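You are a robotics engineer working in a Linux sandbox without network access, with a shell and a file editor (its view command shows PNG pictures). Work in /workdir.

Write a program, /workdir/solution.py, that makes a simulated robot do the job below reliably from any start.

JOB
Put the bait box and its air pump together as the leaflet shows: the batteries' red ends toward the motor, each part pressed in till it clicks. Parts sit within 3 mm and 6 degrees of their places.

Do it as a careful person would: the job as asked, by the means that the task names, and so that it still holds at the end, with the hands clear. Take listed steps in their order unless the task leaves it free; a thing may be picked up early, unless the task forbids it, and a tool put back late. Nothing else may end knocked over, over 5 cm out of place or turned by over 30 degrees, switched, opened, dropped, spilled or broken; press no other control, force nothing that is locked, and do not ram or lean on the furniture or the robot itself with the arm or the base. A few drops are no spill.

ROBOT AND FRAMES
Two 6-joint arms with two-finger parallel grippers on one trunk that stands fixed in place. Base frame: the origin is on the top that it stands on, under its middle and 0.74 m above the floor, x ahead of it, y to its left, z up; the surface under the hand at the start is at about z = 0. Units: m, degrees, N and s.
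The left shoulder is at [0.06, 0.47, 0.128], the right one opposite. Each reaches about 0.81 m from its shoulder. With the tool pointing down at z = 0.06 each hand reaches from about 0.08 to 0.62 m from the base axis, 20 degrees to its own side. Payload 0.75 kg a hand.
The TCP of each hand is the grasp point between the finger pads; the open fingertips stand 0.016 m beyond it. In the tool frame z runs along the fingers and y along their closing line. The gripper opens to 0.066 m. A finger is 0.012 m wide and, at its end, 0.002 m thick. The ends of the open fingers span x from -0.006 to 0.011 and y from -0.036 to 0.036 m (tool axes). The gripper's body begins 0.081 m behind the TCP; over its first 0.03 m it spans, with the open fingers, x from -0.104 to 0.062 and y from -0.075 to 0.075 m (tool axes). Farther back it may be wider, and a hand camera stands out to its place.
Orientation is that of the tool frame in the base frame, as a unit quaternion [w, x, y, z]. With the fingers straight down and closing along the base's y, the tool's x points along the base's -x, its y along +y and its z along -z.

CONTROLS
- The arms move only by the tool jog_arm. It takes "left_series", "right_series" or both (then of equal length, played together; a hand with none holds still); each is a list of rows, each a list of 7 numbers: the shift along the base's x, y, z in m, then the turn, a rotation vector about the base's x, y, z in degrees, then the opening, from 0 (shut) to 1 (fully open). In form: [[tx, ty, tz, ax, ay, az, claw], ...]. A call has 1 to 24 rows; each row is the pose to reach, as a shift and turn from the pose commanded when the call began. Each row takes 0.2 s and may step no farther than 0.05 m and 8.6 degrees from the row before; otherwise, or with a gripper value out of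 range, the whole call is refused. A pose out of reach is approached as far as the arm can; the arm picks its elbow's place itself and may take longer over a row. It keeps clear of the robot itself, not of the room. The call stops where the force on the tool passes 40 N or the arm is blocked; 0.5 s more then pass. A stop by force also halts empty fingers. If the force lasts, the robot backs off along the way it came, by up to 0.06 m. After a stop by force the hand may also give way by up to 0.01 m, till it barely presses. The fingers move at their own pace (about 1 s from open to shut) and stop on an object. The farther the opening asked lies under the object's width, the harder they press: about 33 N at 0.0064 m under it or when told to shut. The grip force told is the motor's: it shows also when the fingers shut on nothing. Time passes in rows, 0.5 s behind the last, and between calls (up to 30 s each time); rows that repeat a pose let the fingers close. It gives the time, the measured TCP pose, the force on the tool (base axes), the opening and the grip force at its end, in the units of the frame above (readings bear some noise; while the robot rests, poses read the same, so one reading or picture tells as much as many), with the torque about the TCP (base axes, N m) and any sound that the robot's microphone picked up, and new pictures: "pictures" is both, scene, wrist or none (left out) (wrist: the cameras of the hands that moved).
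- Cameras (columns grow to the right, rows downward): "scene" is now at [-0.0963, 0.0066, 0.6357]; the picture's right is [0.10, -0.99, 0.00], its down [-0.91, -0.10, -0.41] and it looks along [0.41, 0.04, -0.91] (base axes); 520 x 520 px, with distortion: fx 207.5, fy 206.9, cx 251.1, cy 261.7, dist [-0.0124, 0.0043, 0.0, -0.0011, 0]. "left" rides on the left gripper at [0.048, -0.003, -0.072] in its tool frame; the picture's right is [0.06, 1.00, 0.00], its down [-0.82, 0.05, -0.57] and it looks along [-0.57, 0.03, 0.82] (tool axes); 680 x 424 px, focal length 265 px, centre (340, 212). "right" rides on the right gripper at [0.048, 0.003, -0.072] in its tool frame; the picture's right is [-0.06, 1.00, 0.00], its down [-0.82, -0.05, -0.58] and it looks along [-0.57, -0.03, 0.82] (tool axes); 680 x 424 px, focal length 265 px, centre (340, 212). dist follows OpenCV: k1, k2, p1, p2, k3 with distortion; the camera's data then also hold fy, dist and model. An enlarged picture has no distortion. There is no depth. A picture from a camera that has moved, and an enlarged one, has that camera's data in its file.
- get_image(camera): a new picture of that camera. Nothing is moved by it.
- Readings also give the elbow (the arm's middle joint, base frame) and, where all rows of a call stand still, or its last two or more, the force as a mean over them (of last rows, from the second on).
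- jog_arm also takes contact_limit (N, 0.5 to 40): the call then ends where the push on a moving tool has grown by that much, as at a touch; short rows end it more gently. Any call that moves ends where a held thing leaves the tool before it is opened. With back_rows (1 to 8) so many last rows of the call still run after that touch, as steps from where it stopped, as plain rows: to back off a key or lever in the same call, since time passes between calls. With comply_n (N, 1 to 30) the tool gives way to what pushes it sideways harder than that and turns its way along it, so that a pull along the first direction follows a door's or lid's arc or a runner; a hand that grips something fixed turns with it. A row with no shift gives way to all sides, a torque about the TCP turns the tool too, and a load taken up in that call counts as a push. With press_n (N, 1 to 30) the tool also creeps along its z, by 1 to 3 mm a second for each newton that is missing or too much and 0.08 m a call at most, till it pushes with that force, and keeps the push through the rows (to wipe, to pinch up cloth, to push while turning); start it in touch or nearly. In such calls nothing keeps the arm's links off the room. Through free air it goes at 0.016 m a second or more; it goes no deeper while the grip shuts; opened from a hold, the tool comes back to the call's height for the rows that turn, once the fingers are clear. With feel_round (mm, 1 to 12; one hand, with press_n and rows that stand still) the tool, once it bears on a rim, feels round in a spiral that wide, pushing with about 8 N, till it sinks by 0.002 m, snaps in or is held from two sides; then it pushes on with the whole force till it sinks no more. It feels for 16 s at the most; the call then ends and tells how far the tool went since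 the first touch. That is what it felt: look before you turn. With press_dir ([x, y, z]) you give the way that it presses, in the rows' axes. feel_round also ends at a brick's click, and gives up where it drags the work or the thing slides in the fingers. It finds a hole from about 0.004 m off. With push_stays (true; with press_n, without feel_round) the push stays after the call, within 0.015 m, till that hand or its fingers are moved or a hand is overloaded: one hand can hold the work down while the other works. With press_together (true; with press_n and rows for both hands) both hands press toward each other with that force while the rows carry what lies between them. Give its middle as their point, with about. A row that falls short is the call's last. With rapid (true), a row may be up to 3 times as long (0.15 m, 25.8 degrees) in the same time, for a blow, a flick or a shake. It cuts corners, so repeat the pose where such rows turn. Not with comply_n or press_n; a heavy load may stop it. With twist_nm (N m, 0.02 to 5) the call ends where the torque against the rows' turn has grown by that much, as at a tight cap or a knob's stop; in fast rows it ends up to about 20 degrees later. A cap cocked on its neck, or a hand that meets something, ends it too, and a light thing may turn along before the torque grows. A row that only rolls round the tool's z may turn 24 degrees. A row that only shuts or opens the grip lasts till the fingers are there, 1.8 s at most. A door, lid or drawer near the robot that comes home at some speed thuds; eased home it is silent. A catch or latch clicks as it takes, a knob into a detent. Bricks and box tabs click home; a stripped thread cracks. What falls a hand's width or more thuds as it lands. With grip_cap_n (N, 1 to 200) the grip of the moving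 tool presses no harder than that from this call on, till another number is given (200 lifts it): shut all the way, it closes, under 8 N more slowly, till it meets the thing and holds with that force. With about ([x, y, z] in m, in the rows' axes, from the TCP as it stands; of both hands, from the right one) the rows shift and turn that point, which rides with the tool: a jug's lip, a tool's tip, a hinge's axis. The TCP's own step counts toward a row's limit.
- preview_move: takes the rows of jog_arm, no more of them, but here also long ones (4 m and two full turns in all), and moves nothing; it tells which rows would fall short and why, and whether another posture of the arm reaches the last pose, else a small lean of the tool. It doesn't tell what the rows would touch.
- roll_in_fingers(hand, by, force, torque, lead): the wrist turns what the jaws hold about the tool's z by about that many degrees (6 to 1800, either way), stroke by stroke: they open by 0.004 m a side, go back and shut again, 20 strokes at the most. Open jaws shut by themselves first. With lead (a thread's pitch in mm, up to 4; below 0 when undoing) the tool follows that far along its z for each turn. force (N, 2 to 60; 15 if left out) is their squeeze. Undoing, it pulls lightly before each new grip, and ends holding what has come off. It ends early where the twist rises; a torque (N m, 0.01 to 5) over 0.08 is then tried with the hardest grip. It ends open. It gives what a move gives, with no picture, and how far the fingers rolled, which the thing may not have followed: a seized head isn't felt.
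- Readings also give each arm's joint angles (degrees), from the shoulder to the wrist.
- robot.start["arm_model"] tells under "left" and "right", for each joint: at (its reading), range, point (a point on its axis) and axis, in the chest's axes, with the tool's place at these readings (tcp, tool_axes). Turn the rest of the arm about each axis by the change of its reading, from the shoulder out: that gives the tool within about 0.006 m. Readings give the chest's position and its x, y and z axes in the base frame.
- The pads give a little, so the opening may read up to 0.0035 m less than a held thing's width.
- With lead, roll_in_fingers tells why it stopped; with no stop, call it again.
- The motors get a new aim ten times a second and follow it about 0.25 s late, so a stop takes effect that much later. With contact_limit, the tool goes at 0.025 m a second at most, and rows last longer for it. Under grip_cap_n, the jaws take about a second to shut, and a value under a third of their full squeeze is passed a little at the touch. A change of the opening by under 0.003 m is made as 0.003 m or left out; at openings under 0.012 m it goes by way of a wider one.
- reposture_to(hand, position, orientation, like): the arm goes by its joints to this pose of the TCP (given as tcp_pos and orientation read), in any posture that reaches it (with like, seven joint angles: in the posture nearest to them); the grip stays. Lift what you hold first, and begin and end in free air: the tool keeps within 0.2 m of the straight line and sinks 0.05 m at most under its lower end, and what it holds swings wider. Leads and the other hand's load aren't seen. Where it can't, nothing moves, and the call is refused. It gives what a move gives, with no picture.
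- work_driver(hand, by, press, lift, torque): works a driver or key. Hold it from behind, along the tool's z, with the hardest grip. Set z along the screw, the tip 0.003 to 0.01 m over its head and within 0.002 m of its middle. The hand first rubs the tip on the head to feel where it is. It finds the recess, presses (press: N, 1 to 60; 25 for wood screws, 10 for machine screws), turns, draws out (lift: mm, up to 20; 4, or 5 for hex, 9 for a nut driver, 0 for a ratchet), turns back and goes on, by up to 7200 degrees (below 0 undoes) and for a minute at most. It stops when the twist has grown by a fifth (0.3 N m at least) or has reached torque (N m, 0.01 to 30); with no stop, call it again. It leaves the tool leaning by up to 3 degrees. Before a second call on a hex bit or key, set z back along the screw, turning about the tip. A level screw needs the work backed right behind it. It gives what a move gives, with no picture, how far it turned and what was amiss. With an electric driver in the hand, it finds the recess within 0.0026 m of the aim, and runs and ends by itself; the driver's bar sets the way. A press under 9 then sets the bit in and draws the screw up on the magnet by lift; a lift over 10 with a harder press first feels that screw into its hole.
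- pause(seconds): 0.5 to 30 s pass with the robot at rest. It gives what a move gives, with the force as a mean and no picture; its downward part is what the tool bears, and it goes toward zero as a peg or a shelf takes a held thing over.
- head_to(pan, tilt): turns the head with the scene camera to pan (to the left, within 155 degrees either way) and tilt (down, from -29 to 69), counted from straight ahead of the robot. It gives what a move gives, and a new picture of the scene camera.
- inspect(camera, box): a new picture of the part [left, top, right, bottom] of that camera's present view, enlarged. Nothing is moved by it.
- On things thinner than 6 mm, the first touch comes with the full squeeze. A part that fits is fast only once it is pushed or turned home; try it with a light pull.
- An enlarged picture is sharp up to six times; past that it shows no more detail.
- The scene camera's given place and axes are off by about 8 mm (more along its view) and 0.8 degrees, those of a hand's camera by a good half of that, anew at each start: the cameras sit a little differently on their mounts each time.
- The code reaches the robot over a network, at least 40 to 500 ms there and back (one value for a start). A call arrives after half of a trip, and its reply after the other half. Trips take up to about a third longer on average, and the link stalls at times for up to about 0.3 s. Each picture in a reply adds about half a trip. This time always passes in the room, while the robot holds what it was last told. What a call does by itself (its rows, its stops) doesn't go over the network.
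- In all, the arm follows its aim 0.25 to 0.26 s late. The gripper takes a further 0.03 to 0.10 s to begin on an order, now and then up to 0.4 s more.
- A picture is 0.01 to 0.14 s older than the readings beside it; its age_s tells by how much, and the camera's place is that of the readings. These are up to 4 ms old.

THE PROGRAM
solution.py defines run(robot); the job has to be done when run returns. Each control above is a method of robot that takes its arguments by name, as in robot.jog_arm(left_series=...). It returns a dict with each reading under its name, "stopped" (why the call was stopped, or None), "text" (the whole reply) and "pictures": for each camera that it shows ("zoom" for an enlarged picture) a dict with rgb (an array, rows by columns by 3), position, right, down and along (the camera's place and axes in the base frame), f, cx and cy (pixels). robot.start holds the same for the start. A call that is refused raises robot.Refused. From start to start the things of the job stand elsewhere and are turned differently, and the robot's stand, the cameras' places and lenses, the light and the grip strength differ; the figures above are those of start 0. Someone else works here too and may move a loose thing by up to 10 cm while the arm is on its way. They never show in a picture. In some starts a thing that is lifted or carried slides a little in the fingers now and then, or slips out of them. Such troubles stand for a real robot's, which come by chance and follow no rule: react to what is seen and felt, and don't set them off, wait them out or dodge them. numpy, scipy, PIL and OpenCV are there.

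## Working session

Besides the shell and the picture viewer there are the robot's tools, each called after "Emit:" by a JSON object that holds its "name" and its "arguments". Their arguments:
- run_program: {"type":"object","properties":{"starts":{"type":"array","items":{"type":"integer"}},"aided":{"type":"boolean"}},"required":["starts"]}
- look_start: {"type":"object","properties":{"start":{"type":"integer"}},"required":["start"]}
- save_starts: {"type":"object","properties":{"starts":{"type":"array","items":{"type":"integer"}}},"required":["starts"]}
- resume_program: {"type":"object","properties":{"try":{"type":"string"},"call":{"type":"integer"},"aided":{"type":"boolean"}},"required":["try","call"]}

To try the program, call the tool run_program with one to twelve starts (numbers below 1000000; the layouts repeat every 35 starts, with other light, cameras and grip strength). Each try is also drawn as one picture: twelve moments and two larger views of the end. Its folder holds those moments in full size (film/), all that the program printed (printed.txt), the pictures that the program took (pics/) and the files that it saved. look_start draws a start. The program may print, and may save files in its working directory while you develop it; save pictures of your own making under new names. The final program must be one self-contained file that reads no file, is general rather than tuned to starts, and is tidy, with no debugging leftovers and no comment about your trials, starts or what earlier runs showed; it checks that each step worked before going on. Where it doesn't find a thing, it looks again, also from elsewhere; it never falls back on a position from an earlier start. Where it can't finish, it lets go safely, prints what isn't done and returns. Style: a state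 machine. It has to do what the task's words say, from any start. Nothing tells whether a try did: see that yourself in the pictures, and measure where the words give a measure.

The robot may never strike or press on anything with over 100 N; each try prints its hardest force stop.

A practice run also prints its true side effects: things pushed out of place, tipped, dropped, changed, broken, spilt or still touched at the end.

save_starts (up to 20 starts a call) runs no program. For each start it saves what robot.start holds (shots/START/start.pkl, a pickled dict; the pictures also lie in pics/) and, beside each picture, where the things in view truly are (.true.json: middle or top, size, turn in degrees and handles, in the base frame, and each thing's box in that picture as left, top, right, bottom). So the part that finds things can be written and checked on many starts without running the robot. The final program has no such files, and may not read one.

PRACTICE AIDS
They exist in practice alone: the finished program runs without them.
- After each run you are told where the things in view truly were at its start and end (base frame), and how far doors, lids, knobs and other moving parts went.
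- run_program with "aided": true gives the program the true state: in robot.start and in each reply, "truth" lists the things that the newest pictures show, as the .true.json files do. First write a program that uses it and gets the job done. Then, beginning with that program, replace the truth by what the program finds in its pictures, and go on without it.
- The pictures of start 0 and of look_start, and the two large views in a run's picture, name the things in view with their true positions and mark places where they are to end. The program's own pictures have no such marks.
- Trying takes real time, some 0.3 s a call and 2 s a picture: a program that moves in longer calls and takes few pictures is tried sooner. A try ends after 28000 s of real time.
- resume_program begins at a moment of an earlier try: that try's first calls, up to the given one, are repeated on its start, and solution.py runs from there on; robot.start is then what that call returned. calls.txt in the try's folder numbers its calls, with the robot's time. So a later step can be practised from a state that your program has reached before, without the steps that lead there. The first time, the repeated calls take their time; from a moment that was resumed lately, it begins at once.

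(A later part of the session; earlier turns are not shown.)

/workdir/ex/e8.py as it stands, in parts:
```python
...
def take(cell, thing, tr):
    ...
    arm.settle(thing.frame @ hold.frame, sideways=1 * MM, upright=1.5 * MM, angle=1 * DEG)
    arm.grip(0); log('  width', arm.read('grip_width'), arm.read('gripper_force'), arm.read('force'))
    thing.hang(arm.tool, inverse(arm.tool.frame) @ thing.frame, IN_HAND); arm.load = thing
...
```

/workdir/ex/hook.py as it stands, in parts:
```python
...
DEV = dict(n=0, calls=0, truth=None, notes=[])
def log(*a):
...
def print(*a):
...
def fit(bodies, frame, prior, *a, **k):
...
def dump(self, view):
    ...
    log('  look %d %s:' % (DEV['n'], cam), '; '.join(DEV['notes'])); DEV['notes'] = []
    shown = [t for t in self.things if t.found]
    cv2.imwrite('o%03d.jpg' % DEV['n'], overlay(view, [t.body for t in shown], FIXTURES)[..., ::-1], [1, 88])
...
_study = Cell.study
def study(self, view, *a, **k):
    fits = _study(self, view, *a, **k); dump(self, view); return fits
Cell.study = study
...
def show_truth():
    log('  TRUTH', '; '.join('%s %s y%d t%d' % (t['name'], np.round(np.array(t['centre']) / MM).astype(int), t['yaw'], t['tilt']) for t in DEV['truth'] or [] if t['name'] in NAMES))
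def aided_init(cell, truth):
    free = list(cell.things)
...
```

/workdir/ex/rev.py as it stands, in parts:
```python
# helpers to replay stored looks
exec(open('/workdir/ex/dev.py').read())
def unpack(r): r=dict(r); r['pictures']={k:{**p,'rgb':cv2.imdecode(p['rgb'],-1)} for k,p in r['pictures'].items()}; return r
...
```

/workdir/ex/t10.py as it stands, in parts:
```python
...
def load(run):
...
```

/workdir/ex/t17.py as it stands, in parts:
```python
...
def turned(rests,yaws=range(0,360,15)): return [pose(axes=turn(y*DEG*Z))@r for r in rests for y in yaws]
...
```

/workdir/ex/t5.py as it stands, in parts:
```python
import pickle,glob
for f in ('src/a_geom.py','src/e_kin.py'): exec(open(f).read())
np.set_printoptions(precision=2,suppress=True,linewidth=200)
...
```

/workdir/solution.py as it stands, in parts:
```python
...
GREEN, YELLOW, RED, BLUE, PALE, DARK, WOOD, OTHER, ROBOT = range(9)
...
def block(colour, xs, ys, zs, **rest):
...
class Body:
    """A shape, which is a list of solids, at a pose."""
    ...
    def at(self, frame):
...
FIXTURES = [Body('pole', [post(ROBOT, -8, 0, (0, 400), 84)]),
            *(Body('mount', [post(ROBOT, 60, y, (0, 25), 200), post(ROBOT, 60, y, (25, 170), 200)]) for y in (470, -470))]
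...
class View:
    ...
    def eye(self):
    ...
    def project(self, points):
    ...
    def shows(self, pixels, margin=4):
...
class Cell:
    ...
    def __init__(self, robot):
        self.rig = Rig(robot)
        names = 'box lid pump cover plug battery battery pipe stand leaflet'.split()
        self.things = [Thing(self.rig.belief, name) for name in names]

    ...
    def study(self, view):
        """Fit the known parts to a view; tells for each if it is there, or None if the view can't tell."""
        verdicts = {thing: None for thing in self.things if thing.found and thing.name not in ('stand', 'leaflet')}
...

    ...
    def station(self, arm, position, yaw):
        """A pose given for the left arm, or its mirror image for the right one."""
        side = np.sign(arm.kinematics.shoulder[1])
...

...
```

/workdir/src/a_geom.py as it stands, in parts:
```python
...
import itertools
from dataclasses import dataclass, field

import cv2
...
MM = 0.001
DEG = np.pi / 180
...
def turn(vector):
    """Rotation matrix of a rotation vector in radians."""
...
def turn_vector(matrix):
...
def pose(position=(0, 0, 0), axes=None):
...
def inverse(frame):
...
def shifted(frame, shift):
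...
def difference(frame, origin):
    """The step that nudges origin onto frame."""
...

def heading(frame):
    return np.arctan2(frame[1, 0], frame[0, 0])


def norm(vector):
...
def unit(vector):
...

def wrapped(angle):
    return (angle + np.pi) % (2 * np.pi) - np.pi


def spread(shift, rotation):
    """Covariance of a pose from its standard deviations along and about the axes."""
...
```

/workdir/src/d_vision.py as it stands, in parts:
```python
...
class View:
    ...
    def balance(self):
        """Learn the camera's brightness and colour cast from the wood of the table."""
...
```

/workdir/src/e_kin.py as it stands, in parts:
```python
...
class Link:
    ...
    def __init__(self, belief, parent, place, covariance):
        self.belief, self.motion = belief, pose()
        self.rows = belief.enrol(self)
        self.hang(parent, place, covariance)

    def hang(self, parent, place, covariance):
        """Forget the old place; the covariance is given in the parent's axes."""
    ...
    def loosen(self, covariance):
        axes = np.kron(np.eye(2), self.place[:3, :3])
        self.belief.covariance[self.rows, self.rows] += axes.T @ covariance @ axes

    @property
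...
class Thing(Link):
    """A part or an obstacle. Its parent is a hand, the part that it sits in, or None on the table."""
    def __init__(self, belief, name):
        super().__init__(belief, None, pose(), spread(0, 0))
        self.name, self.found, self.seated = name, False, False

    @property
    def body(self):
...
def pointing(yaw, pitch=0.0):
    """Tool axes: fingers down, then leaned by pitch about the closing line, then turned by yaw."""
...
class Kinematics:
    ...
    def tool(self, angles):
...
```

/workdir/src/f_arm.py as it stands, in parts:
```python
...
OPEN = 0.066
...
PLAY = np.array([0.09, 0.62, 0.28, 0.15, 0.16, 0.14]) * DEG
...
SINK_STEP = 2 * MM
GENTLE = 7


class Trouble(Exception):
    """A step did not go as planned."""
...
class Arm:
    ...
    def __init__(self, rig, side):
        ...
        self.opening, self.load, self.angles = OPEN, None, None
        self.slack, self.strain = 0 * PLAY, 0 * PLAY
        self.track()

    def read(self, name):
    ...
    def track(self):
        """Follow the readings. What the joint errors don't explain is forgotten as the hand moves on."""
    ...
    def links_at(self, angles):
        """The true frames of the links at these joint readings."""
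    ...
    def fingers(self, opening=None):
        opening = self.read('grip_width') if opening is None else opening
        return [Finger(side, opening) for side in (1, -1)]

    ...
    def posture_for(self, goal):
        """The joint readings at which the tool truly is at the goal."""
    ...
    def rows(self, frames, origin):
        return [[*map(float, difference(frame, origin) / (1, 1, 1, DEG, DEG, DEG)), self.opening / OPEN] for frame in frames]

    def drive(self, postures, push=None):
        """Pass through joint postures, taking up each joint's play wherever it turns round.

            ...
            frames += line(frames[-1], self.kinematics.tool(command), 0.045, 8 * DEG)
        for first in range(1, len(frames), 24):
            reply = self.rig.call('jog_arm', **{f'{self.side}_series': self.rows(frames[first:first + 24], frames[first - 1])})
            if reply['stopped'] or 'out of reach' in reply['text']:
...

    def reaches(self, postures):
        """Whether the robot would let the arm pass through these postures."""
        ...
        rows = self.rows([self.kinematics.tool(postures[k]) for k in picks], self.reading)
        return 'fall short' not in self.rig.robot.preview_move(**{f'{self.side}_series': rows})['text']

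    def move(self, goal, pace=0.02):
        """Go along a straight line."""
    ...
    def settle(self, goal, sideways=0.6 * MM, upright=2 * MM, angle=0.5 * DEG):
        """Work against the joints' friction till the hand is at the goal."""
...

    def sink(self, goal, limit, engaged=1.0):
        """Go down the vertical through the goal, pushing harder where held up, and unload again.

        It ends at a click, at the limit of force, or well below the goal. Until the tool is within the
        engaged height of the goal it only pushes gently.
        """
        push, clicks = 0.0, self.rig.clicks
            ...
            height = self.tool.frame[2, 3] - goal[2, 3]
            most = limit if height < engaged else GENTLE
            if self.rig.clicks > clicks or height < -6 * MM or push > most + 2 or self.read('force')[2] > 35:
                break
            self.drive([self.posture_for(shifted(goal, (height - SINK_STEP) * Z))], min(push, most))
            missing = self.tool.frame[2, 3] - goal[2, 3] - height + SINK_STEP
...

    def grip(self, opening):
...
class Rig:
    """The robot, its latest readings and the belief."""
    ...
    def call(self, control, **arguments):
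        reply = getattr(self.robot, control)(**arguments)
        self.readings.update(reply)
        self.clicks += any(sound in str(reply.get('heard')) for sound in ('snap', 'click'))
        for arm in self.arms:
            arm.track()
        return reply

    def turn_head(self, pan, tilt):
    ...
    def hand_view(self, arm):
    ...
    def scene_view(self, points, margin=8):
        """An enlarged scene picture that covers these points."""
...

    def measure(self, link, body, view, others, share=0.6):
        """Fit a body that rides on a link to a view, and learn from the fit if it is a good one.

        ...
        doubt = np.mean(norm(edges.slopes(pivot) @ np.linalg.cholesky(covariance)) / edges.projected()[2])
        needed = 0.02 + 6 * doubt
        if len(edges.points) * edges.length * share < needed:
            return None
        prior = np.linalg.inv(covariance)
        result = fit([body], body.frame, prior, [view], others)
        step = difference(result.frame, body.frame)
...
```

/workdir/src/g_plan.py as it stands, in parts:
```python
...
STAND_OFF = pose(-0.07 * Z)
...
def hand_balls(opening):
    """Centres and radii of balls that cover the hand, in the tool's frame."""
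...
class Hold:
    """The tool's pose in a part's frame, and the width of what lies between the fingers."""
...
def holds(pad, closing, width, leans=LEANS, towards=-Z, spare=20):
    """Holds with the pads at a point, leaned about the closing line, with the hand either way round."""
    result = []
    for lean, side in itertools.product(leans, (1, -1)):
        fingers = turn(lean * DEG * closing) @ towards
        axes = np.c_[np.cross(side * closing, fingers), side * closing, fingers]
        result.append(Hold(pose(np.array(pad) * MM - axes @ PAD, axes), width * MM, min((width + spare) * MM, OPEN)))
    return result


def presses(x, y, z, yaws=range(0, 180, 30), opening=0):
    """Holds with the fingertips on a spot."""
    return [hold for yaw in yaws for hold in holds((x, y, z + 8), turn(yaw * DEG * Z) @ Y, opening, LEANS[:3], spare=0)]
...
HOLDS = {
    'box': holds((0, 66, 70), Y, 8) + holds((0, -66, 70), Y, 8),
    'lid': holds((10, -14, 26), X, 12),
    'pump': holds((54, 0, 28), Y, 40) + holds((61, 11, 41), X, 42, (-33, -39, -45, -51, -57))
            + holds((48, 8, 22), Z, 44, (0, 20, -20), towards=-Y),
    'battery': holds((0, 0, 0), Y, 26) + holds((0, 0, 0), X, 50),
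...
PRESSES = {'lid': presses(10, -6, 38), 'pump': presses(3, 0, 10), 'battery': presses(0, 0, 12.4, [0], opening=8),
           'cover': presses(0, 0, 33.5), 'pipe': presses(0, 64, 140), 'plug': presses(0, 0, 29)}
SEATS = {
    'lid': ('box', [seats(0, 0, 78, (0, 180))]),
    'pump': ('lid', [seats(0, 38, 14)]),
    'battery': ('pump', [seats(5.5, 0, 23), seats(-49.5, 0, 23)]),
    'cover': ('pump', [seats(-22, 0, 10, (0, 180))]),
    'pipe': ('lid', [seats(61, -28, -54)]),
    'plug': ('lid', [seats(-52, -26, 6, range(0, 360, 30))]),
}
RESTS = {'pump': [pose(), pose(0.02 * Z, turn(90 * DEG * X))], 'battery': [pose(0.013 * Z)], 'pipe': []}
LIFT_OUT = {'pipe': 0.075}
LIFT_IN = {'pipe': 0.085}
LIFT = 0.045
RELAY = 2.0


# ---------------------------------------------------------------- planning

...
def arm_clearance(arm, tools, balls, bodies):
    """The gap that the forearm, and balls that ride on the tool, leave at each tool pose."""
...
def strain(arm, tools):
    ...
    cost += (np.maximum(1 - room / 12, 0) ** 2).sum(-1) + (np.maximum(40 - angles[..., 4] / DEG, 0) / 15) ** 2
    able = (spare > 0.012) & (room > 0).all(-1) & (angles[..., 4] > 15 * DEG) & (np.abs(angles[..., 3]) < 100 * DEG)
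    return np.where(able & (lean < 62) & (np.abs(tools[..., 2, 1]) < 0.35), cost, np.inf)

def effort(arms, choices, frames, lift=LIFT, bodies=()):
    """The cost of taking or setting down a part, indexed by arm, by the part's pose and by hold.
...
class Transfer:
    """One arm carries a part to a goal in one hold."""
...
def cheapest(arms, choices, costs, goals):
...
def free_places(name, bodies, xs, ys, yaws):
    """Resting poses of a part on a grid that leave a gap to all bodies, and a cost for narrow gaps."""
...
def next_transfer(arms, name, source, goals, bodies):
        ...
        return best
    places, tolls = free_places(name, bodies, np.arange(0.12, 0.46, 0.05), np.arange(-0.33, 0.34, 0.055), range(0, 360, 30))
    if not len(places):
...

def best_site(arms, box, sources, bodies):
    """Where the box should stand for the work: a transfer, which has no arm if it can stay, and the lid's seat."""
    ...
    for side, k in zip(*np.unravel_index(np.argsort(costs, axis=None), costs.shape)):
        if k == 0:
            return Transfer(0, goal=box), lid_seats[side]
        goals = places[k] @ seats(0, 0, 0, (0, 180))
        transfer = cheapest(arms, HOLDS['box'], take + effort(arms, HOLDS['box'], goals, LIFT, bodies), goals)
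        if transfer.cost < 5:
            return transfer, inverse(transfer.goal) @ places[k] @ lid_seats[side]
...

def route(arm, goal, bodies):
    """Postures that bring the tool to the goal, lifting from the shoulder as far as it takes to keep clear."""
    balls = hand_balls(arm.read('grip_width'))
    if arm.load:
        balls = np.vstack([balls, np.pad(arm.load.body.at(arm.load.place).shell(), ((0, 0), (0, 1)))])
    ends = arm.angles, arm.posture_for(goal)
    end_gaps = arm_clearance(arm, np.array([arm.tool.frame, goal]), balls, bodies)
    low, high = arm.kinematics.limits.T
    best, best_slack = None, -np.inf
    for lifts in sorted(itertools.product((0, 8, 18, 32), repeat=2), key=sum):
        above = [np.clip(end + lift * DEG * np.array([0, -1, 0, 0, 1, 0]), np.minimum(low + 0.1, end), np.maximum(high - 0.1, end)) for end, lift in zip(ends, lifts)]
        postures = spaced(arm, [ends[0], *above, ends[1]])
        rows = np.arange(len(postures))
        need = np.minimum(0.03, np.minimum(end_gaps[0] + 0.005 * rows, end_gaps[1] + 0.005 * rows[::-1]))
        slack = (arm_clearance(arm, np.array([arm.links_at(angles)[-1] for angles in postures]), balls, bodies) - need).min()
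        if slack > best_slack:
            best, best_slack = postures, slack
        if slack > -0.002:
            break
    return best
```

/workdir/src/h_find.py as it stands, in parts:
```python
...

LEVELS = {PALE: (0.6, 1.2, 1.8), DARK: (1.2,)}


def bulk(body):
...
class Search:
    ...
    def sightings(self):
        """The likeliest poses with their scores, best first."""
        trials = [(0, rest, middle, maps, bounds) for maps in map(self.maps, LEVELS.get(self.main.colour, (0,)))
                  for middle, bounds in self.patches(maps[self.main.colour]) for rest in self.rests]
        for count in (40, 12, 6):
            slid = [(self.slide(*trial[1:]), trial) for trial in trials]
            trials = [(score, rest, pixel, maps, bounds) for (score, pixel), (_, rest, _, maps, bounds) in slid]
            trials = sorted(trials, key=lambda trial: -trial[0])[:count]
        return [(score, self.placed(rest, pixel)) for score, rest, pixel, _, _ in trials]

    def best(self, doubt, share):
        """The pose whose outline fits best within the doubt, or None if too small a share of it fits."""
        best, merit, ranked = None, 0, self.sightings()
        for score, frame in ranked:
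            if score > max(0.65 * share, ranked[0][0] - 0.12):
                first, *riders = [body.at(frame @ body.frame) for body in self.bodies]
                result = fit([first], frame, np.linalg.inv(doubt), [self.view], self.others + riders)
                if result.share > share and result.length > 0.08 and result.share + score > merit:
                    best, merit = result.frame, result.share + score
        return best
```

```bash
cd /workdir && python3 - <<'E'
def sub(path, *pairs):
    s=open(path).read()
    for a,b in pairs:
        assert a in s, (path,a)
        s=s.replace(a,b)
    open(path,'w').write(s)
sub('src/a_geom.py',("from dataclasses import dataclass, field\n","from collections import Counter\nfrom dataclasses import dataclass, field\nfrom enum import Enum\n"),
 ('''def heading(frame):
    return np.arctan2(frame[1, 0], frame[0, 0])
''','''def turned(frames, yaws=range(0, 360, 15)):
    """Each of the frames turned about the vertical by each of the angles, in degrees."""
    return [pose(axes=turn(yaw * DEG * Z)) @ frame for frame in frames for yaw in yaws]
'''),
 ('''def wrapped(angle):
    return (angle + np.pi) % (2 * np.pi) - np.pi


''',''))
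sub('src/e_kin.py',
 ('''        self.belief, self.motion = belief, pose()
''','''        self.belief, self.motion, self.pivot = belief, pose(), np.zeros(3)
'''),
 ('''        axes = np.kron(np.eye(2), self.place[:3, :3])
        self.belief.covariance[self.rows, self.rows] += axes.T @ covariance @ axes
''','''        """Allow for more shift, and for more turn about the pivot."""
        axes = np.kron(np.eye(2), self.place[:3, :3].T)
        axes[:3, 3:] = np.cross(self.pivot, self.place[:3, :3]).T
        self.belief.covariance[self.rows, self.rows] += axes @ covariance @ axes.T
'''),
 ('''        self.name, self.found, self.seated = name, False, False
''','''        self.name, self.found, self.doubted = name, False, False
        self.seat, self.seated = None, False

    @property
    def root(self):
        """The thing on the table or in a hand that this one rides on, or the thing itself."""
        return self.parent.root if isinstance(self.parent, Thing) else self

    def put(self, parent, frame, covariance):
        self.hang(parent, inverse(parent.frame) @ frame if parent else frame, covariance)
'''),
 ("GENTLE = 7\n",""))
sub('src/f_arm.py',
 ("        self.slack, self.strain = 0 * PLAY, 0 * PLAY\n        self.track()","        self.slack, self.strain, self.shunned = 0 * PLAY, 0 * PLAY, []\n        self.track()"),
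 ('''        return [[*map(float, difference(frame, origin) / (1, 1, 1, DEG, DEG, DEG)), self.opening / OPEN] for frame in frames]
''','''        """Rows of a jog, whose rotation vectors run on past a half turn."""
        steps = np.array([difference(frame, origin) for frame in frames])
        for before, vector in zip(steps[:, 3:], steps[1:, 3:]):
            vector[:] = min(vector, vector - 2 * np.pi * unit(vector), key=lambda choice: norm(choice - before))
        return [[*map(float, step / (1, 1, 1, DEG, DEG, DEG)), self.opening / OPEN] for step in steps]
'''),
 ("range(1, len(frames), 24)","range(1, len(frames), 20)"),("frames[first:first + 24]","frames[first:first + 20]"),
 ("self.rig.robot.preview_move(**{f'{self.side}_series': rows})['text']","self.rig.call('preview_move', **{f'{self.side}_series': rows})['text']"),
 ('''    def sink(self, goal, limit, engaged=1.0):
        """Go down the vertical through the goal, pushing harder where held up, and unload again.

        It ends at a click, at the limit of force, or well below the goal. Until the tool is within the
        engaged height of the goal it only pushes gently.
        """''','''    def sink(self, goal, limit, beyond=0.0):
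        """Go down the vertical through the goal, pushing harder where held up, and unload again.

        It ends at a click, at the limit of force, or that far beyond the goal; it tells whether it clicked.
        """'''),
 ('''            most = limit if height < engaged else GENTLE
            if self.rig.clicks > clicks or height < -6 * MM or push > most + 2 or self.read('force')[2] > 35:
''','''            if self.rig.clicks > clicks or height < -beyond or push > limit + 2 or self.read('force')[2] > 36:
'''),("min(push, most)","min(push, limit)"),
 ('''        reply = getattr(self.robot, control)(**arguments)
''','''        try:
            reply = getattr(self.robot, control)(**arguments)
        except self.robot.Refused as refusal:
            raise Trouble(f'{control} was refused: {refusal}') from refusal
'''),
 ("def measure(self, link, body, view, others, share=0.6):","def measure(self, link, body, view, others, share=0.6, search=True):"),
 ("needed = 0.02 + 6 * doubt\n","needed = 0.02 + 6 * doubt * search\n"),
 ("result = fit([body], body.frame, prior, [view], others)","result = fit([body], body.frame, prior, [view], others, search)"))
sub('src/h_find.py',
 ('''        trials = [(0, rest, middle, maps, bounds) for maps in map(self.maps, LEVELS.get(self.main.colour, (0,)))
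                  for middle, bounds in self.patches(maps[self.main.colour]) for rest in self.rests]
        for count in (40, 12, 6):
            slid = [(self.slide(*trial[1:]), trial) for trial in trials]
            trials = [(score, rest, pixel, maps, bounds) for (score, pixel), (_, rest, _, maps, bounds) in slid]
            trials = sorted(trials, key=lambda trial: -trial[0])[:count]
        return [(score, self.placed(rest, pixel)) for score, rest, pixel, _, _ in trials]
''','''        result = []
        for maps in map(self.maps, LEVELS.get(self.main.colour, (0,))):
            for middle, bounds in self.patches(maps[self.main.colour]):
                trials = [(0, middle, rest) for rest in self.rests]
                for count in (12, 6, 4):
                    trials = [(*self.slide(rest, pixel, maps, bounds), rest) for _, pixel, rest in trials]
                    trials = sorted(trials, key=lambda trial: -trial[0])[:count]
                result += [(score, self.placed(rest, pixel)) for score, pixel, rest in trials]
        return sorted(result, key=lambda sighting: -sighting[0])[:16]
'''),
 ('''    def best(self, doubt, share):
        """The pose whose outline fits best within the doubt, or None if too small a share of it fits."""''','''    def best(self, share):
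        """The resting pose whose outline fits best, or None if too small a share of it fits."""'''),
 ("np.linalg.inv(doubt)","np.linalg.inv(ROUGHLY)"),("ranked[0][0] - 0.12","ranked[0][0] - 0.15"),
 ('''                    best, merit = result.frame, result.share + score
''','''                    pixel = self.view.project(carry(result.frame, self.main.frame[:3, 3]))[0]
                    best = self.placed(pose(axes=turn(difference(result.frame, frame)[5] * Z)) @ frame, pixel)
                    merit = result.share + score
'''),
 ("LEVELS = {PALE: (0.6, 1.2, 1.8), DARK: (1.2,)}\n","""LEVELS = {PALE: (0.6, 1.2, 1.8), DARK: (1.2,)}
ROUGHLY = spread((6 * MM, 6 * MM, 8 * MM), (1 * DEG, 1 * DEG, 8 * DEG))
"""))
sub('src/g_plan.py',
 ("'pipe': ('lid', [seats(61, -28, -54)]),","'pipe': ('pump', [seats(61, -66, -68)]),"),
 ('''RESTS = {'pump': [pose(), pose(0.02 * Z, turn(90 * DEG * X))], 'battery': [pose(0.013 * Z)], 'pipe': []}
''','''IN_STAND = pose(0.0088 * Z, turn(-3 * DEG * X))
RESTS = {'pump': [pose(), pose(0.02 * Z, turn(90 * DEG * X))], 'battery': [pose(0.013 * Z)], 'pipe': []}
'''),
 ('''    able = (spare > 0.012)''','''    for frame, toll in arm.shunned:
        near = (norm(tools[..., :3, 3] - frame[:3, 3]) < 0.03) & ((tools[..., :3, :3] * frame[:3, :3]).sum((-1, -2)) > 2.95)
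        cost += np.where(near, toll, 0)
    able = (spare > 0.012)'''))
s=open('src/g_plan.py').read()
a=s.index("def route(")
s=s[:a]+'''def route(arm, goal, bodies):
    """Postures that bring the tool to the goal, lifting from the shoulder as far as it takes to keep clear."""
    balls = hand_balls(arm.read('grip_width'))
    if arm.load:
        balls = np.vstack([balls, np.pad(arm.load.body.at(arm.load.place).shell(), ((0, 0), (0, 1)))])

    def gaps(tools):
        return np.array([arm_clearance(arm, np.array(tools), balls, group) for group in (bodies, [LOW_THINGS])]).T

    ends, end_gaps = (arm.angles, arm.posture_for(goal)), gaps([arm.tool.frame, goal])
    low, high = arm.kinematics.limits.T
    best, best_slack = None, -np.inf
    for lifts in sorted(itertools.product((0, 8, 18, 32), repeat=2), key=sum):
        above = [np.clip(end + lift * SHRUG, np.minimum(low + 0.1, end), np.maximum(high - 0.1, end))
                 for end, lift in zip(ends, lifts)]
        postures = spaced(arm, [ends[0], *above, ends[1]])
        ramp = 0.005 * np.arange(len(postures))[:, None]
        need = np.minimum(0.03, np.minimum(end_gaps[0] + ramp, end_gaps[1] + ramp[::-1]))
        slack = (gaps([arm.links_at(angles)[-1] for angles in postures]) - need).min()
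        if slack > best_slack:
            best, best_slack = postures, slack
        if slack > -0.002:
            break
    return best
'''
s=s.replace("RELAY = 2.0\n","""RELAY = 2.0
SHRUG = np.array([0, -1, 0, 0, 1, 0]) * DEG
LOW_THINGS = Body('low things', [block(OTHER, (-100, 800), (-600, 600), (-40, 40))])
""")
open('src/g_plan.py','w').write(s)
E
cat > src/i_cell.py <<'E'


# ---------------------------------------------------------------- the table as the robot knows it

POSES = {
    'leaflet': turned([pose()], range(-120, -59, 6)),
    'box': turned([pose()], range(0, 180, 15)),
    'lid': turned([pose()]),
    'pump': turned([*RESTS['pump'], pose(0.02 * Z, turn(-90 * DEG * X))]),
    'cover': turned([pose()], range(0, 180, 15)),
    'plug': [pose()],
    'battery': turned(RESTS['battery']),
    'pipe': turned([IN_STAND]),
}
ANYWHERE = spread((20 * MM, 20 * MM, 0.2 * MM), (0.15 * DEG, 0.15 * DEG, 5 * DEG))
LET_GO = spread((2 * MM, 2 * MM, 1.5 * MM), 2 * DEG)
JOSTLED = spread((1.5 * MM, 1.5 * MM, 0), (0, 0, 1 * DEG))
GRIPPED = spread(2 * MM, 2.5 * DEG)
SLIDING = spread((1.5 * MM, 0.3 * MM, 1.5 * MM), (0.7 * DEG, 4 * DEG, 0.7 * DEG))
ASTRAY = spread(5 * MM, 6 * DEG)
TILES = (((0.04, 0.64), (-0.24, 0.24)), ((0.04, 0.64), (0.12, 0.56)), ((0.04, 0.64), (-0.50, -0.08)))
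STATIONS = (((0.26, 0.30, 0.27), -50), ((0.28, 0.17, 0.25), -100), ((0.36, 0.25, 0.26), -10))
LOOKOUTS = (((0.42, 0.10, 0.25), -90), ((0.16, 0.16, 0.25), -90), ((0.30, 0.0, 0.25), -30), ((0.45, 0.40, 0.22), -60))
PARKED = ((0.30, 0.47, 0.28), 0)


class Cell:
    """The things on the table, the ways to see them, and the arms' ways between them."""

    def __init__(self, robot):
        self.rig = Rig(robot)
        names = 'box lid pump cover plug battery battery pipe stand leaflet'.split()
        self.things = [Thing(self.rig.belief, name) for name in names]
        self.box, self.lid, *_, self.pipe, self.stand, self.leaflet = self.things
        self.parts = self.things[:-2]
        for part in self.parts:
            part.pivot = HOLDS[part.name][0].frame[:3, 3] * (part is not self.box)
        self.stand.hang(self.pipe, inverse(IN_STAND), spread(0, 0))
        self.abroad = list(self.rig.arms)

    def named(self, name):
        return [thing for thing in self.things if thing.name == name]

    def bodies(self, *left_out):
        return [thing.body for thing in self.things if thing.root.found and thing not in left_out] + FIXTURES

    def marker(self, thing):
        """The part by which a thing is best known: a closed box shows mostly its lid."""
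        return self.lid if thing is self.box and self.lid.seated else thing

    def missing(self):
        return [part for part in self.parts if part.root is part and not part.found]

    def study(self, view):
        """Fit the known parts to a view; tells for each if it is there, or None if the view can't tell."""
        verdicts = dict.fromkeys(self.parts)
        for part in self.parts * 2:
            if part.root.found and verdicts[part] is None:
                verdicts[part] = self.rig.measure(part, part.body, view, self.bodies(part))
                part.doubted = part.doubted if verdicts[part] is None else not verdicts[part]
        return verdicts

    def refit(self, part, view):
        """Try to find a part that has slid or tilted away from where it was believed to be."""
        pivot, others = carry(part.frame, part.pivot), self.bodies(part)
        axis = next((arm.tool for arm in self.rig.arms if arm.load is part), part).frame[:3, 1]
        mount = pose(-pivot) @ part.frame
        starts = [pose(pivot, turn(angle * DEG * axis)) for angle in (0, 15, -15, 30, -30)]
        fits = [fit([part.body.at(start @ mount)], start, np.linalg.inv(ASTRAY), [view], others) for start in starts]
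        best = max(fits, key=lambda result: result.share * result.length)
        if best.share < 0.7 or best.length < 0.06:
            return False
        part.put(part.parent, best.frame @ mount, ASTRAY)
        part.doubted = not self.rig.measure(part, part.body, view, others, search=False)
        return not part.doubted

    def locate(self, thing, view, closer=True):
        """Look for a thing anywhere in a view, and more closely if the view cuts it off."""
        marker = self.marker(thing)
        riders = [other for other in self.things if other.root is thing and other is not marker]
        group = [other.body.at(inverse(marker.frame) @ other.frame) for other in (marker, *riders)]
        rests = POSES[thing.name] if marker is thing else turned([marker.seat])
        share = 0.35 if thing is self.leaflet else 0.7
        view.frame = view.camera.frame
        frame = Search(view, group, rests, self.bodies()).best(share)
        if frame is None:
            return
        shell = marker.body.at(frame).shell()
        if thing is not self.leaflet and view.shows(view.project(shell)[0]).mean() < 0.9:
            if closer and view.camera is self.rig.scene:
                self.locate(thing, self.rig.scene_view(shell, margin=20), closer=False)
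            return
        thing.hang(None, frame @ inverse(marker.frame) @ thing.frame, ANYWHERE + (thing is self.pipe) * LET_GO)
        thing.found, marker.doubted = True, False
        if thing is not self.leaflet:
            thing.found = bool(self.rig.measure(marker, marker.body, view, self.bodies(marker), search=False))

    def discover(self, view):
        for part in self.missing():
            self.locate(part, view)

    def scan(self):
        """Go over the whole table with the scene camera, for parts that have gone and for missing ones."""
        views = [self.rig.scene_view(np.array([(x, y, 0) for x in xs for y in ys]), margin=0) for xs, ys in TILES]
        if not self.leaflet.found:
            self.locate(self.leaflet, views[0])
        for view in views:
            self.study(view)
        for part in self.parts:
            part.found &= part.parent is not None or not self.marker(part).doubted
        for view in views:
            self.discover(view)

    def look(self, arm, *parts):
        """Look with a hand's camera, and closely for the given parts; tells for each part if it is there."""
        view = self.rig.hand_view(arm)
        verdicts = self.study(view)
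        for part in parts:
            if verdicts[part] is False or (verdicts[part] is None and part is arm.load):
                verdicts[part] = self.refit(part, view)
        return verdicts

    def look_from_above(self, *parts):
        return self.study(self.rig.scene_view(np.vstack([part.body.shell() for part in parts])))

    def travel(self, arm, goal, then=None):
        """Bring a hand to the goal, if the robot allows that and the pose that is to follow."""
        postures = route(arm, goal, self.bodies(arm.load))
        if then is not None and not arm.reaches([*postures, arm.posture_for(then)]):
            arm.shunned.append((then, np.inf))
            raise Trouble(f'the {arm.side} arm would fall short')
        if arm not in self.abroad:
            self.abroad.append(arm)
        arm.drive(postures)
        if arm.load:
            arm.load.loosen(SLIDING)

    def station(self, arm, position, yaw):
        """A pose given for the left arm, or its mirror image for the right one."""
        side = np.sign(arm.kinematics.shoulder[1])
        return pose(np.array(position) * (1, side, 1), pointing(side * yaw * DEG))

    def make_way(self, working=None):
        """Park the arms that are not at work."""
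        for arm in [arm for arm in self.abroad if arm is not working]:
            self.travel(arm, self.station(arm, *PARKED))
            self.abroad.remove(arm)

    def tour(self, arm, stations):
        """Views of the table from those stations that the hand can safely take."""
        self.make_way(arm)
        for goal in (self.station(arm, *station) for station in stations):
            if arm_clearance(arm, goal, hand_balls(OPEN), self.bodies()) > 0.02:
                self.travel(arm, goal)
                yield self.rig.hand_view(arm)

    def calibrate(self, arm):
        """Learn where the hand's camera sits from the fingertips, and the joints' errors from the parts."""
        for view in self.tour(arm, STATIONS):
            if not np.any(arm.camera.colour_cast):
                view.balance()
            mask, view.masked = view.masked, 0 * view.masked
            self.rig.measure(arm.tool, Body('fingers', arm.fingers(), arm.tool.frame), view, [], share=0.8)
            view.masked = mask
            self.study(view)
            self.discover(view)
E
cat > src/j_job.py <<'E'


# ---------------------------------------------------------------- the job as a state machine

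State = Enum('State', 'SURVEY CHOOSE SEARCH TAKE CARRY SET_DOWN INSERT CHECK PRESS RECOVER FINISH DONE')

# The narrow passages on a part's way in: the height over its seat to aim from, and the height that shows it is through.
PASSAGES = {'lid': [(11, 2)], 'pump': [(8, 1)], 'battery': [(24, 14)], 'cover': [(38, 28), (24, 14)],
            'pipe': [(75, 58), (16, 5)], 'plug': [(12, 3)]}
# How far over its seat a part may stand when only the click is wanting.
PROUD = {'lid': 4, 'pump': 3, 'battery': 9, 'cover': 4, 'pipe': 6, 'plug': 4}
DODGES = np.array([(0, 0, 0), (1.6, 0, 0), (-1.6, 0, 0), (0, 1.6, 0), (0, -1.6, 0),
                   (2.2, 2.2, 0), (-2.2, -2.2, 0), (2.2, -2.2, 0), (-2.2, 2.2, 0)]) * MM
GENTLE, FIRM, HARD = 6, 26, 34
PATIENCE = {State.SEARCH: 5, State.TAKE: 9, State.INSERT: 14, State.PRESS: 6, State.RECOVER: 12, State.CHOOSE: 24}


def misfit(part, frame):
    """How a part stands to a frame, in that frame's axes: the shift of its pivot, and its turn."""
    relative = inverse(frame) @ part.frame
    rotation = turn_vector(relative[:3, :3]) * {'battery': 1 - X, 'plug': 1 - Z}.get(part.name, 1)
    return carry(relative, part.pivot) - part.pivot, rotation


class Job:
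    """Each state is a method that does one piece of the work, checks it and names the next state."""

    def __init__(self, robot):
        self.cell = Cell(robot)
        self.rig = self.cell.rig
        self.visits, self.trouble = Counter(), None
        self.part = self.arm = self.hold = self.goal = self.lid_seat = None
        self.box_moves, self.presses, self.clicks, self.dodge = 0, 0, 0, DODGES[0]

    def run(self):
        state = State.SURVEY
        while state is not State.DONE:
            self.visits[state] += 1
            if self.visits[state] > PATIENCE.get(state, np.inf):
                state = State.FINISH
            try:
                state = getattr(self, state.name.lower())()
            except (Trouble, np.linalg.LinAlgError) as trouble:
                self.trouble = trouble
                state = State.DONE if self.visits[State.RECOVER] > PATIENCE[State.RECOVER] else State.RECOVER
        left = [part.name for name in SEATS for part in self.cell.named(name) if not part.seated]
        print(f'Not clicked in: {", ".join(left)}. Last trouble: {self.trouble}.' if left else 'All parts are clicked in.')

    @property
    def parent(self):
        return self.cell.named(SEATS[self.part.name][0])[0]

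    @property
    def target(self):
        """Where the part in work is to go: its seat as that now stands, or a place on the table."""
        return self.goal if self.part.seat is None else self.parent.frame @ self.part.seat

    def over_target(self, rise):
        """The tool's pose that holds the part so high over its target."""
        return shifted(self.target, self.target[:3, :3] @ self.dodge + rise * Z) @ inverse(self.part.place)

    def lose(self, part):
        part.put(None, part.frame, ANYWHERE)
        part.found, part.seated = False, False

    def watch(self, above=True):
        """Measure the held part and what is to take it, by the hand's camera and from above."""
        views = [self.cell.look(self.arm, self.part)]
        if above or not views[0][self.part]:
            views.append(self.cell.look_from_above(self.part, *[self.cell.box] * (self.part.seat is not None)))
        if not any(verdicts[self.part] for verdicts in views):
            raise Trouble(f'the {self.part.name} is not seen in the hand')
        seen = [verdicts[part] for verdicts in views for part in (self.parent, self.cell.marker(self.cell.box))
                ] if self.part.seat is not None else []
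        if False in seen and True not in seen:
            self.cell.box.found = False
            raise Trouble('the box has gone')

    def let_go(self, parent):
        arm, part = self.arm, self.part
        part.put(parent, part.frame, LET_GO)
        arm.load = None
        arm.grip(self.hold.width + 0.012)
        arm.move(arm.tool.frame @ STAND_OFF)
        arm.grip(OPEN)

    def survey(self):
        """Find everything, and learn the errors of the arms and the cameras."""
        self.cell.make_way()
        self.rig.turn_head(0, 58)
        self.cell.locate(self.cell.leaflet, self.rig.overview)
        self.cell.scan()
        for arm in self.rig.arms:
            self.cell.calibrate(arm)
        return State.SEARCH if self.cell.missing() else State.CHOOSE

    def search(self):
        """Look for what is missing: from where the hand is, from above with the arms away, then from elsewhere."""
        cell = self.cell
        for arm in cell.abroad:
            cell.discover(self.rig.hand_view(arm))
        if cell.missing():
            cell.make_way()
            cell.scan()
        for arm in self.rig.arms:
            for view in cell.tour(arm, STATIONS + LOOKOUTS) if cell.missing() and not arm.load else ():
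                cell.study(view)
                cell.discover(view)
                if not cell.missing():
                    break
        if cell.missing():
            self.trouble = f'the {cell.missing()[0].name} is not found'
        return State.CARRY if self.arm and self.arm.load else State.CHOOSE

    def choose(self):
        """Pick the next part in the leaflet's order, and the arm, the hold and the goal for it."""
        cell, box = self.cell, self.cell.box
        name = next((name for name in SEATS if not all(part.seated for part in cell.named(name))), None)
        if name is None:
            return State.FINISH
        for thing in cell.parts:
            marker = cell.marker(thing)
            if not thing.parent and thing.found and marker.doubted and cell.look_from_above(thing)[marker] is False:
                thing.found = False
                return State.SEARCH
        parts = [part for part in cell.named(name) if not part.seated and part.root.found]
        if not parts or not box.found:
            return State.SEARCH
        if name == 'lid':
            sources = [(part.name, part.frame) for part in cell.parts[1:] if part.found]
            transfer, self.lid_seat = best_site(self.rig.arms, box.frame, sources, cell.bodies(box), self.box_moves < 2)
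            if transfer.arm and not cell.lid.parent:
                self.box_moves += 1
                return self.begin(box, transfer, None)
        parent, slots = cell.named(SEATS[name][0])[0], SEATS[name][1]
        taken = [part.seat[:3, 3] for part in cell.named(name) if part.seated]
        seats = [self.lid_seat] if name == 'lid' else [seat for slot in slots for seat in slot
                                                       if all(norm(seat[:3, 3] - other) > MM for other in taken)]
        goals = [parent.frame @ seat for seat in seats]
        options = {part: next_transfer(self.rig.arms, name, part.frame, goals, cell.bodies(part))
                   for part in [part for part in parts if part.parent] or parts}
        part = min(options, key=lambda part: options[part].cost)
        if not options[part].arm:
            self.trouble = f'no hand can bring the {name} to its place'
            return State.FINISH
        return self.begin(part, options[part], next((seat for seat, goal in zip(seats, goals) if goal is options[part].goal), None))

    def begin(self, part, transfer, seat):
        self.part, self.arm, self.hold, self.goal = part, transfer.arm, transfer.hold, transfer.goal
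        part.seat, self.dodge, self.presses = seat, DODGES[0], 0
        return State.TAKE

    def take(self):
        """Close in on the part under the hand camera's eye, grip it and lift it."""
        cell, arm, part, hold = self.cell, self.arm, self.part, self.hold
        planned = part.frame

        def grasp(back=0.0):
            return part.frame @ hold.frame @ pose(-back * Z)

        def still_there():
            verdict = cell.look(arm, part)[part]
            if verdict is False:
                self.lose(part)
            shift, rotation = misfit(part, planned)
            return part.root.found and norm(shift) < 0.02 and norm(rotation) < 15 * DEG

        cell.make_way(arm)
        cell.travel(arm, grasp(0.07), then=grasp())
        if not still_there():
            return State.CHOOSE
        arm.grip(hold.opening)
        arm.move(grasp(0.034))
        if not still_there():
            raise Trouble(f'the {part.name} has moved')
        arm.settle(grasp(0.02), sideways=1.5 * MM, angle=1 * DEG)
        arm.settle(grasp(), sideways=1 * MM, upright=1.5 * MM, angle=1 * DEG)
        arm.grip(0)
        if abs(arm.read('grip_width') - hold.width) > 0.005:
            arm.shunned.append((grasp(), 2))
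            part.doubted = True
            raise Trouble(f'the fingers missed the {part.name}')
        if cell.stand.parent is part:
            cell.stand.put(None, cell.stand.frame, spread(0, 0))
            cell.stand.found = True
        part.put(arm.tool, part.frame, GRIPPED)
        arm.load = part
        upward = part.frame[:3, 2] if part is cell.pipe else Z
        arm.move(shifted(arm.tool.frame, LIFT_OUT.get(part.name, LIFT) * upward), pace=0.01)
        part.loosen(SLIDING)
        if not cell.look(arm, part)[part]:
            raise Trouble(f'the {part.name} is not seen in the hand')
        return State.CARRY

    def carry(self):
        """Bring the part over its target; if the hold it really has won't do there, over a free place instead."""
        cell, arm, part = self.cell, self.arm, self.part
        if part.seat is not None and not cell.box.found:
            return State.SEARCH
        held = [Hold(inverse(part.place), self.hold.width, self.hold.opening)]
        lift, bodies = LIFT_IN.get(part.name, LIFT), cell.bodies(part)
        if np.isinf(effort([arm], held, [self.target], lift, bodies).min()):
            self.aim_at_table()
        cell.make_way(arm)
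        cell.travel(arm, self.over_target(lift + 0.015), then=self.over_target(0))
        self.watch()
        return State.SET_DOWN if part.seat is None else State.INSERT

    def aim_at_table(self):
        """Make the nearest place where the hand can lay the part down its target."""
        cell, arm, part = self.cell, self.arm, self.part
        held = [Hold(inverse(part.place), self.hold.width, self.hold.opening)]
        if part is cell.pipe:
            places, tolls = np.array([cell.stand.frame @ IN_STAND]), np.zeros(1)
        else:
            places, tolls = free_places(part.name, cell.bodies(part), *RELAY_GRID)
        costs = effort([arm], held, places).ravel() + tolls + 5 * norm(places[:, :3, 3] - part.frame[:3, 3])
        nearest = np.argsort(costs)[:40]
        costs = costs[nearest] + effort([arm], held, places[nearest], LIFT, cell.bodies(part)).ravel()
        if np.isinf(costs.min()):
            raise Trouble(f'there is no place to lay the {part.name} down')
        part.seat, self.goal, self.dodge = None, places[nearest[costs.argmin()]], DODGES[0]

    def set_down(self):
        self.arm.settle(self.over_target(0.05 if self.part is self.cell.pipe else 0.008), sideways=1.5 * MM, angle=1 * DEG)
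        self.arm.sink(self.over_target(0), GENTLE, beyond=6 * MM)
        self.let_go(None)
        if self.cell.look(self.arm, self.part)[self.part] is False:
            self.lose(self.part)
        return State.CHOOSE

    def insert(self):
        """Feed the part gently through each narrow passage, then push it home."""
        arm, part, self.clicks = self.arm, self.part, self.rig.clicks
        for above, through in np.array(PASSAGES[part.name]) * MM:
            arm.settle(self.over_target(above + 0.008), sideways=1 * MM)
            self.watch()
            arm.settle(self.over_target(above), sideways=0.5 * MM)
            if self.feed(through, GENTLE, 0):
                return self.leave()
            shift, rotation = misfit(part, self.target)
            if shift[2] > through + 2.5 * MM or norm(rotation[:2]) > 4.5 * DEG:
                return self.draw_back(rotation)
        if self.feed(0, FIRM, 6 * MM) or self.in_mouth():
            return self.leave()
        return self.draw_back(misfit(part, self.target)[1])

    def feed(self, rise, force, beyond):
        clicked = self.arm.sink(self.over_target(rise), force, beyond)
        self.cell.box.loosen(JOSTLED)
        self.part.loosen(SLIDING)
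        self.watch(above=False)
        return clicked

    def in_mouth(self):
        shift, rotation = misfit(self.part, self.target)
        return norm(shift[:2]) < 3 * MM and shift[2] < PROUD[self.part.name] * MM and norm(rotation) < 5 * DEG

    def leave(self):
        self.let_go(self.parent)
        return State.CHECK

    def draw_back(self, rotation):
        """Lift a part that has caught on an edge, and aim a little aside: its tilt tells where the edge is."""
        lean = np.cross(rotation, Z) * (-1 if self.part.name == 'cover' else 1)
        if norm(lean) > 2.5 * DEG and norm(self.dodge) < 2.5 * MM:
            self.dodge = self.dodge + unit(lean) * MM
        else:
            self.dodge = DODGES[self.visits[State.INSERT] % len(DODGES)]
        rise = PASSAGES[self.part.name][-1][0] * MM + 0.012 - misfit(self.part, self.target)[0][2]
        self.arm.move(shifted(self.arm.tool.frame, max(rise, 0.012) * Z), pace=0.005)
        self.trouble = f'the {self.part.name} caught on an edge'
        return State.INSERT

    def check(self):
        """Judge the part that was let go: it has to have clicked, and to be seen in its place."""
        cell, part = self.cell, self.part
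        seen = [cell.look(self.arm, part)[part], cell.look_from_above(part, cell.box)[part]]
        if False in seen and True not in seen:
            self.lose(part)
            return State.CHOOSE
        shift, rotation = misfit(part, self.target)
        if self.rig.clicks > self.clicks and norm(shift) < 3 * MM and norm(rotation) < 6 * DEG:
            part.seated, self.visits = True, Counter()
            return State.CHOOSE
        self.trouble = f'the {part.name} did not click in'
        return State.PRESS if self.in_mouth() and self.presses < 2 else State.CHOOSE

    def press(self):
        """Push the part home with the fingertips, which bear more than a grip does."""
        cell, part, choices = self.cell, self.part, PRESSES[self.part.name]
        self.presses += 1
        costs = effort(self.rig.arms, choices, [part.frame], LIFT, cell.bodies(part))
        push = cheapest(self.rig.arms, choices, costs + [[[arm is not self.arm]] for arm in self.rig.arms], [part.frame])
        if not push.arm:
            return State.CHOOSE
        arm = self.arm = push.arm

        def spot(rise):
            return shifted(part.frame @ push.hold.frame, rise * Z)

        cell.make_way(arm)
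        cell.travel(arm, spot(0.05), then=spot(0))
        if cell.look(arm, part)[part] is False:
            return State.CHECK
        arm.grip(push.hold.opening)
        arm.settle(spot(0.02), sideways=1.5 * MM)
        arm.settle(spot(0.006), sideways=1 * MM)
        arm.sink(spot(0), HARD, beyond=0.01)
        arm.move(spot(0.06))
        arm.grip(OPEN)
        cell.box.loosen(JOSTLED)
        part.loosen(LET_GO)
        return State.CHECK

    def recover(self):
        """Get the hand clear after a mishap, and find out what it still holds."""
        arm = self.arm
        if arm is None:
            return State.SURVEY
        if arm.load and abs(arm.read('grip_width') - self.hold.width) > 0.008:
            self.lose(arm.load)
            arm.load = None
        if not arm.load and arm.read('gripper_force') > 5:
            arm.grip(arm.read('grip_width') + 0.012)
        if arm.tool.frame[2, 3] < 0.2:
            arm.move(shifted(arm.tool.frame, LIFT * Z) if arm.load else arm.tool.frame @ STAND_OFF)
        if arm.load:
            return State.CARRY
        arm.grip(OPEN)
        return State.SEARCH if self.cell.missing() else State.CHOOSE

    def finish(self):
        """Lay down whatever is still held, and take the hands away."""
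        if self.arm and self.arm.load:
            self.aim_at_table()
            self.cell.travel(self.arm, self.over_target(LIFT_IN.get(self.part.name, LIFT)))
            self.set_down()
        self.cell.make_way()
        return State.DONE


def run(robot):
    Job(robot).run()
E
python3 - <<'E'
s=open('/workdir/src/g_plan.py').read()
s=s.replace("np.arange(0.12, 0.46, 0.05), np.arange(-0.33, 0.34, 0.055), range(0, 360, 30))","*RELAY_GRID)")
s=s.replace("RELAY = 2.0\n","RELAY = 2.0\nRELAY_GRID = np.arange(0.12, 0.46, 0.05), np.arange(-0.33, 0.34, 0.055), range(0, 360, 30)\n")
s=s.replace("def best_site(arms, box, sources, bodies):","def best_site(arms, box, sources, bodies, movable):")
s=s.replace("        if k == 0:\n            return Transfer(0, goal=box), lid_seats[side]\n","        if k == 0:\n            return Transfer(0, goal=box), lid_seats[side]\n        if not movable:\n            continue\n")
open('/workdir/src/g_plan.py','w').write(s)
s=open('/workdir/ex/hook.py').read()
s=s[:s.index("def aided_init")]
s=s.replace("shown = [t for t in self.things if t.found]","shown = [t for t in self.things if t.root.found]")
s=s.replace("def study(self, view, *a, **k):\n    fits = _study(self, view, *a, **k); dump(self, view); return fits","def study(self, view, *a, **k):\n    fits = _study(self, view, *a, **k); dump(self, view); return fits")
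s+='''
def fmt(f): return '%s/%s' % (np.round(f[:3, 3] / MM).astype(int), np.round(turn_vector(f[:3, :3]) / DEG).astype(int))
_locate = Cell.locate
def locate(self, thing, view, *a, **k):
    t0 = time.time(); r = _locate(self, thing, view, *a, **k)
    log('  locate', thing.name, thing.found and fmt(thing.frame), '%.1fs' % (time.time() - t0)); 
    if thing.found or thing.name in DEV.setdefault('once', set()): dump(self, view)
    if thing.found: DEV.setdefault('once', set()).add(thing.name)
    return r
Cell.locate = locate
_refit = Cell.refit
def refit(self, part, view):
    f = part.frame; r = _refit(self, part, view); log('  refit', part.name, r, (difference(part.frame, f) / U).round(1)); dump(self, view); DEV['story'].append('refit' + '-+'[bool(r)]); return r
Cell.refit = refit
DEV['story'] = []
_watch = Job.watch
def watch(self, *a, **k):
    r = _watch(self, *a, **k); s, t = misfit(self.part, self.target)
    log('  misfit', (s / MM).round(1), (t / DEG).round(1), 'in hand', (difference(inverse(self.part.place), self.hold.frame) / U).round(1), 'w', self.arm.read('grip_width')); return r
Job.watch = watch
def wrap(name):
    method = getattr(Job, name)
    def wrapped(self):
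        what = self.part.name if self.part else ''
        log('==', name.upper(), what, self.arm.side if self.arm else '', 'call', DEV['calls'], 't %.0f' % self.rig.readings['clock'], 'dodge', self.dodge / MM if name == 'insert' else '')
        if name == 'take':
            log('  hold', HOLDS[what].index(self.hold), 'from', fmt(self.part.frame), 'to', fmt(self.goal), 'seat' if self.part.seat is not None else 'table')
            DEV['story'].append('| %s(%s%d)' % (what, self.arm.side[0], HOLDS[what].index(self.hold)))
        elif name not in ('choose', 'carry', 'check', 'survey'): DEV['story'].append(name)
        try: state = method(self)
        except Trouble as e:
            log('  TROUBLE', e); DEV['story'].append('!%s!' % str(e)[:70]); raise
        if name == 'check':
            s, t = misfit(self.part, self.target); log('  checked', self.part.seated, self.rig.clicks > self.clicks, (s / MM).round(1), (t / DEG).round(1))
        if name in ('check', 'set_down', 'search', 'survey'): show_truth()
        return state
    setattr(Job, name, wrapped)
for _state in State:
    if _state is not State.DONE: wrap(_state.name.lower())
def run(robot):
    job = Job(robot)
    try: job.run()
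    except Exception: print(traceback.format_exc()[-1500:])
    print(' '.join(DEV['story']), 'calls', DEV['calls'])
'''
open('/workdir/ex/hook.py','w').write(s)
s=open('/workdir/ex/dev.py').read()
s+="\ndef heading(f): return np.arctan2(f[1,0],f[0,0])\n"
open('/workdir/ex/dev.py','w').write(s)
E
./mk.sh ex/hook.py; python3 -m pyflakes solution.py 2>&1 | head
```

```text
1858 solution.py
python3.13: No module named pyflakesTraceback (most recent call last):
  File "<stdin>", line 19, in <module>
  File "<stdin>", line 4, in sub
AssertionError: ('src/e_kin.py', 'GENTLE = 7\n')
```

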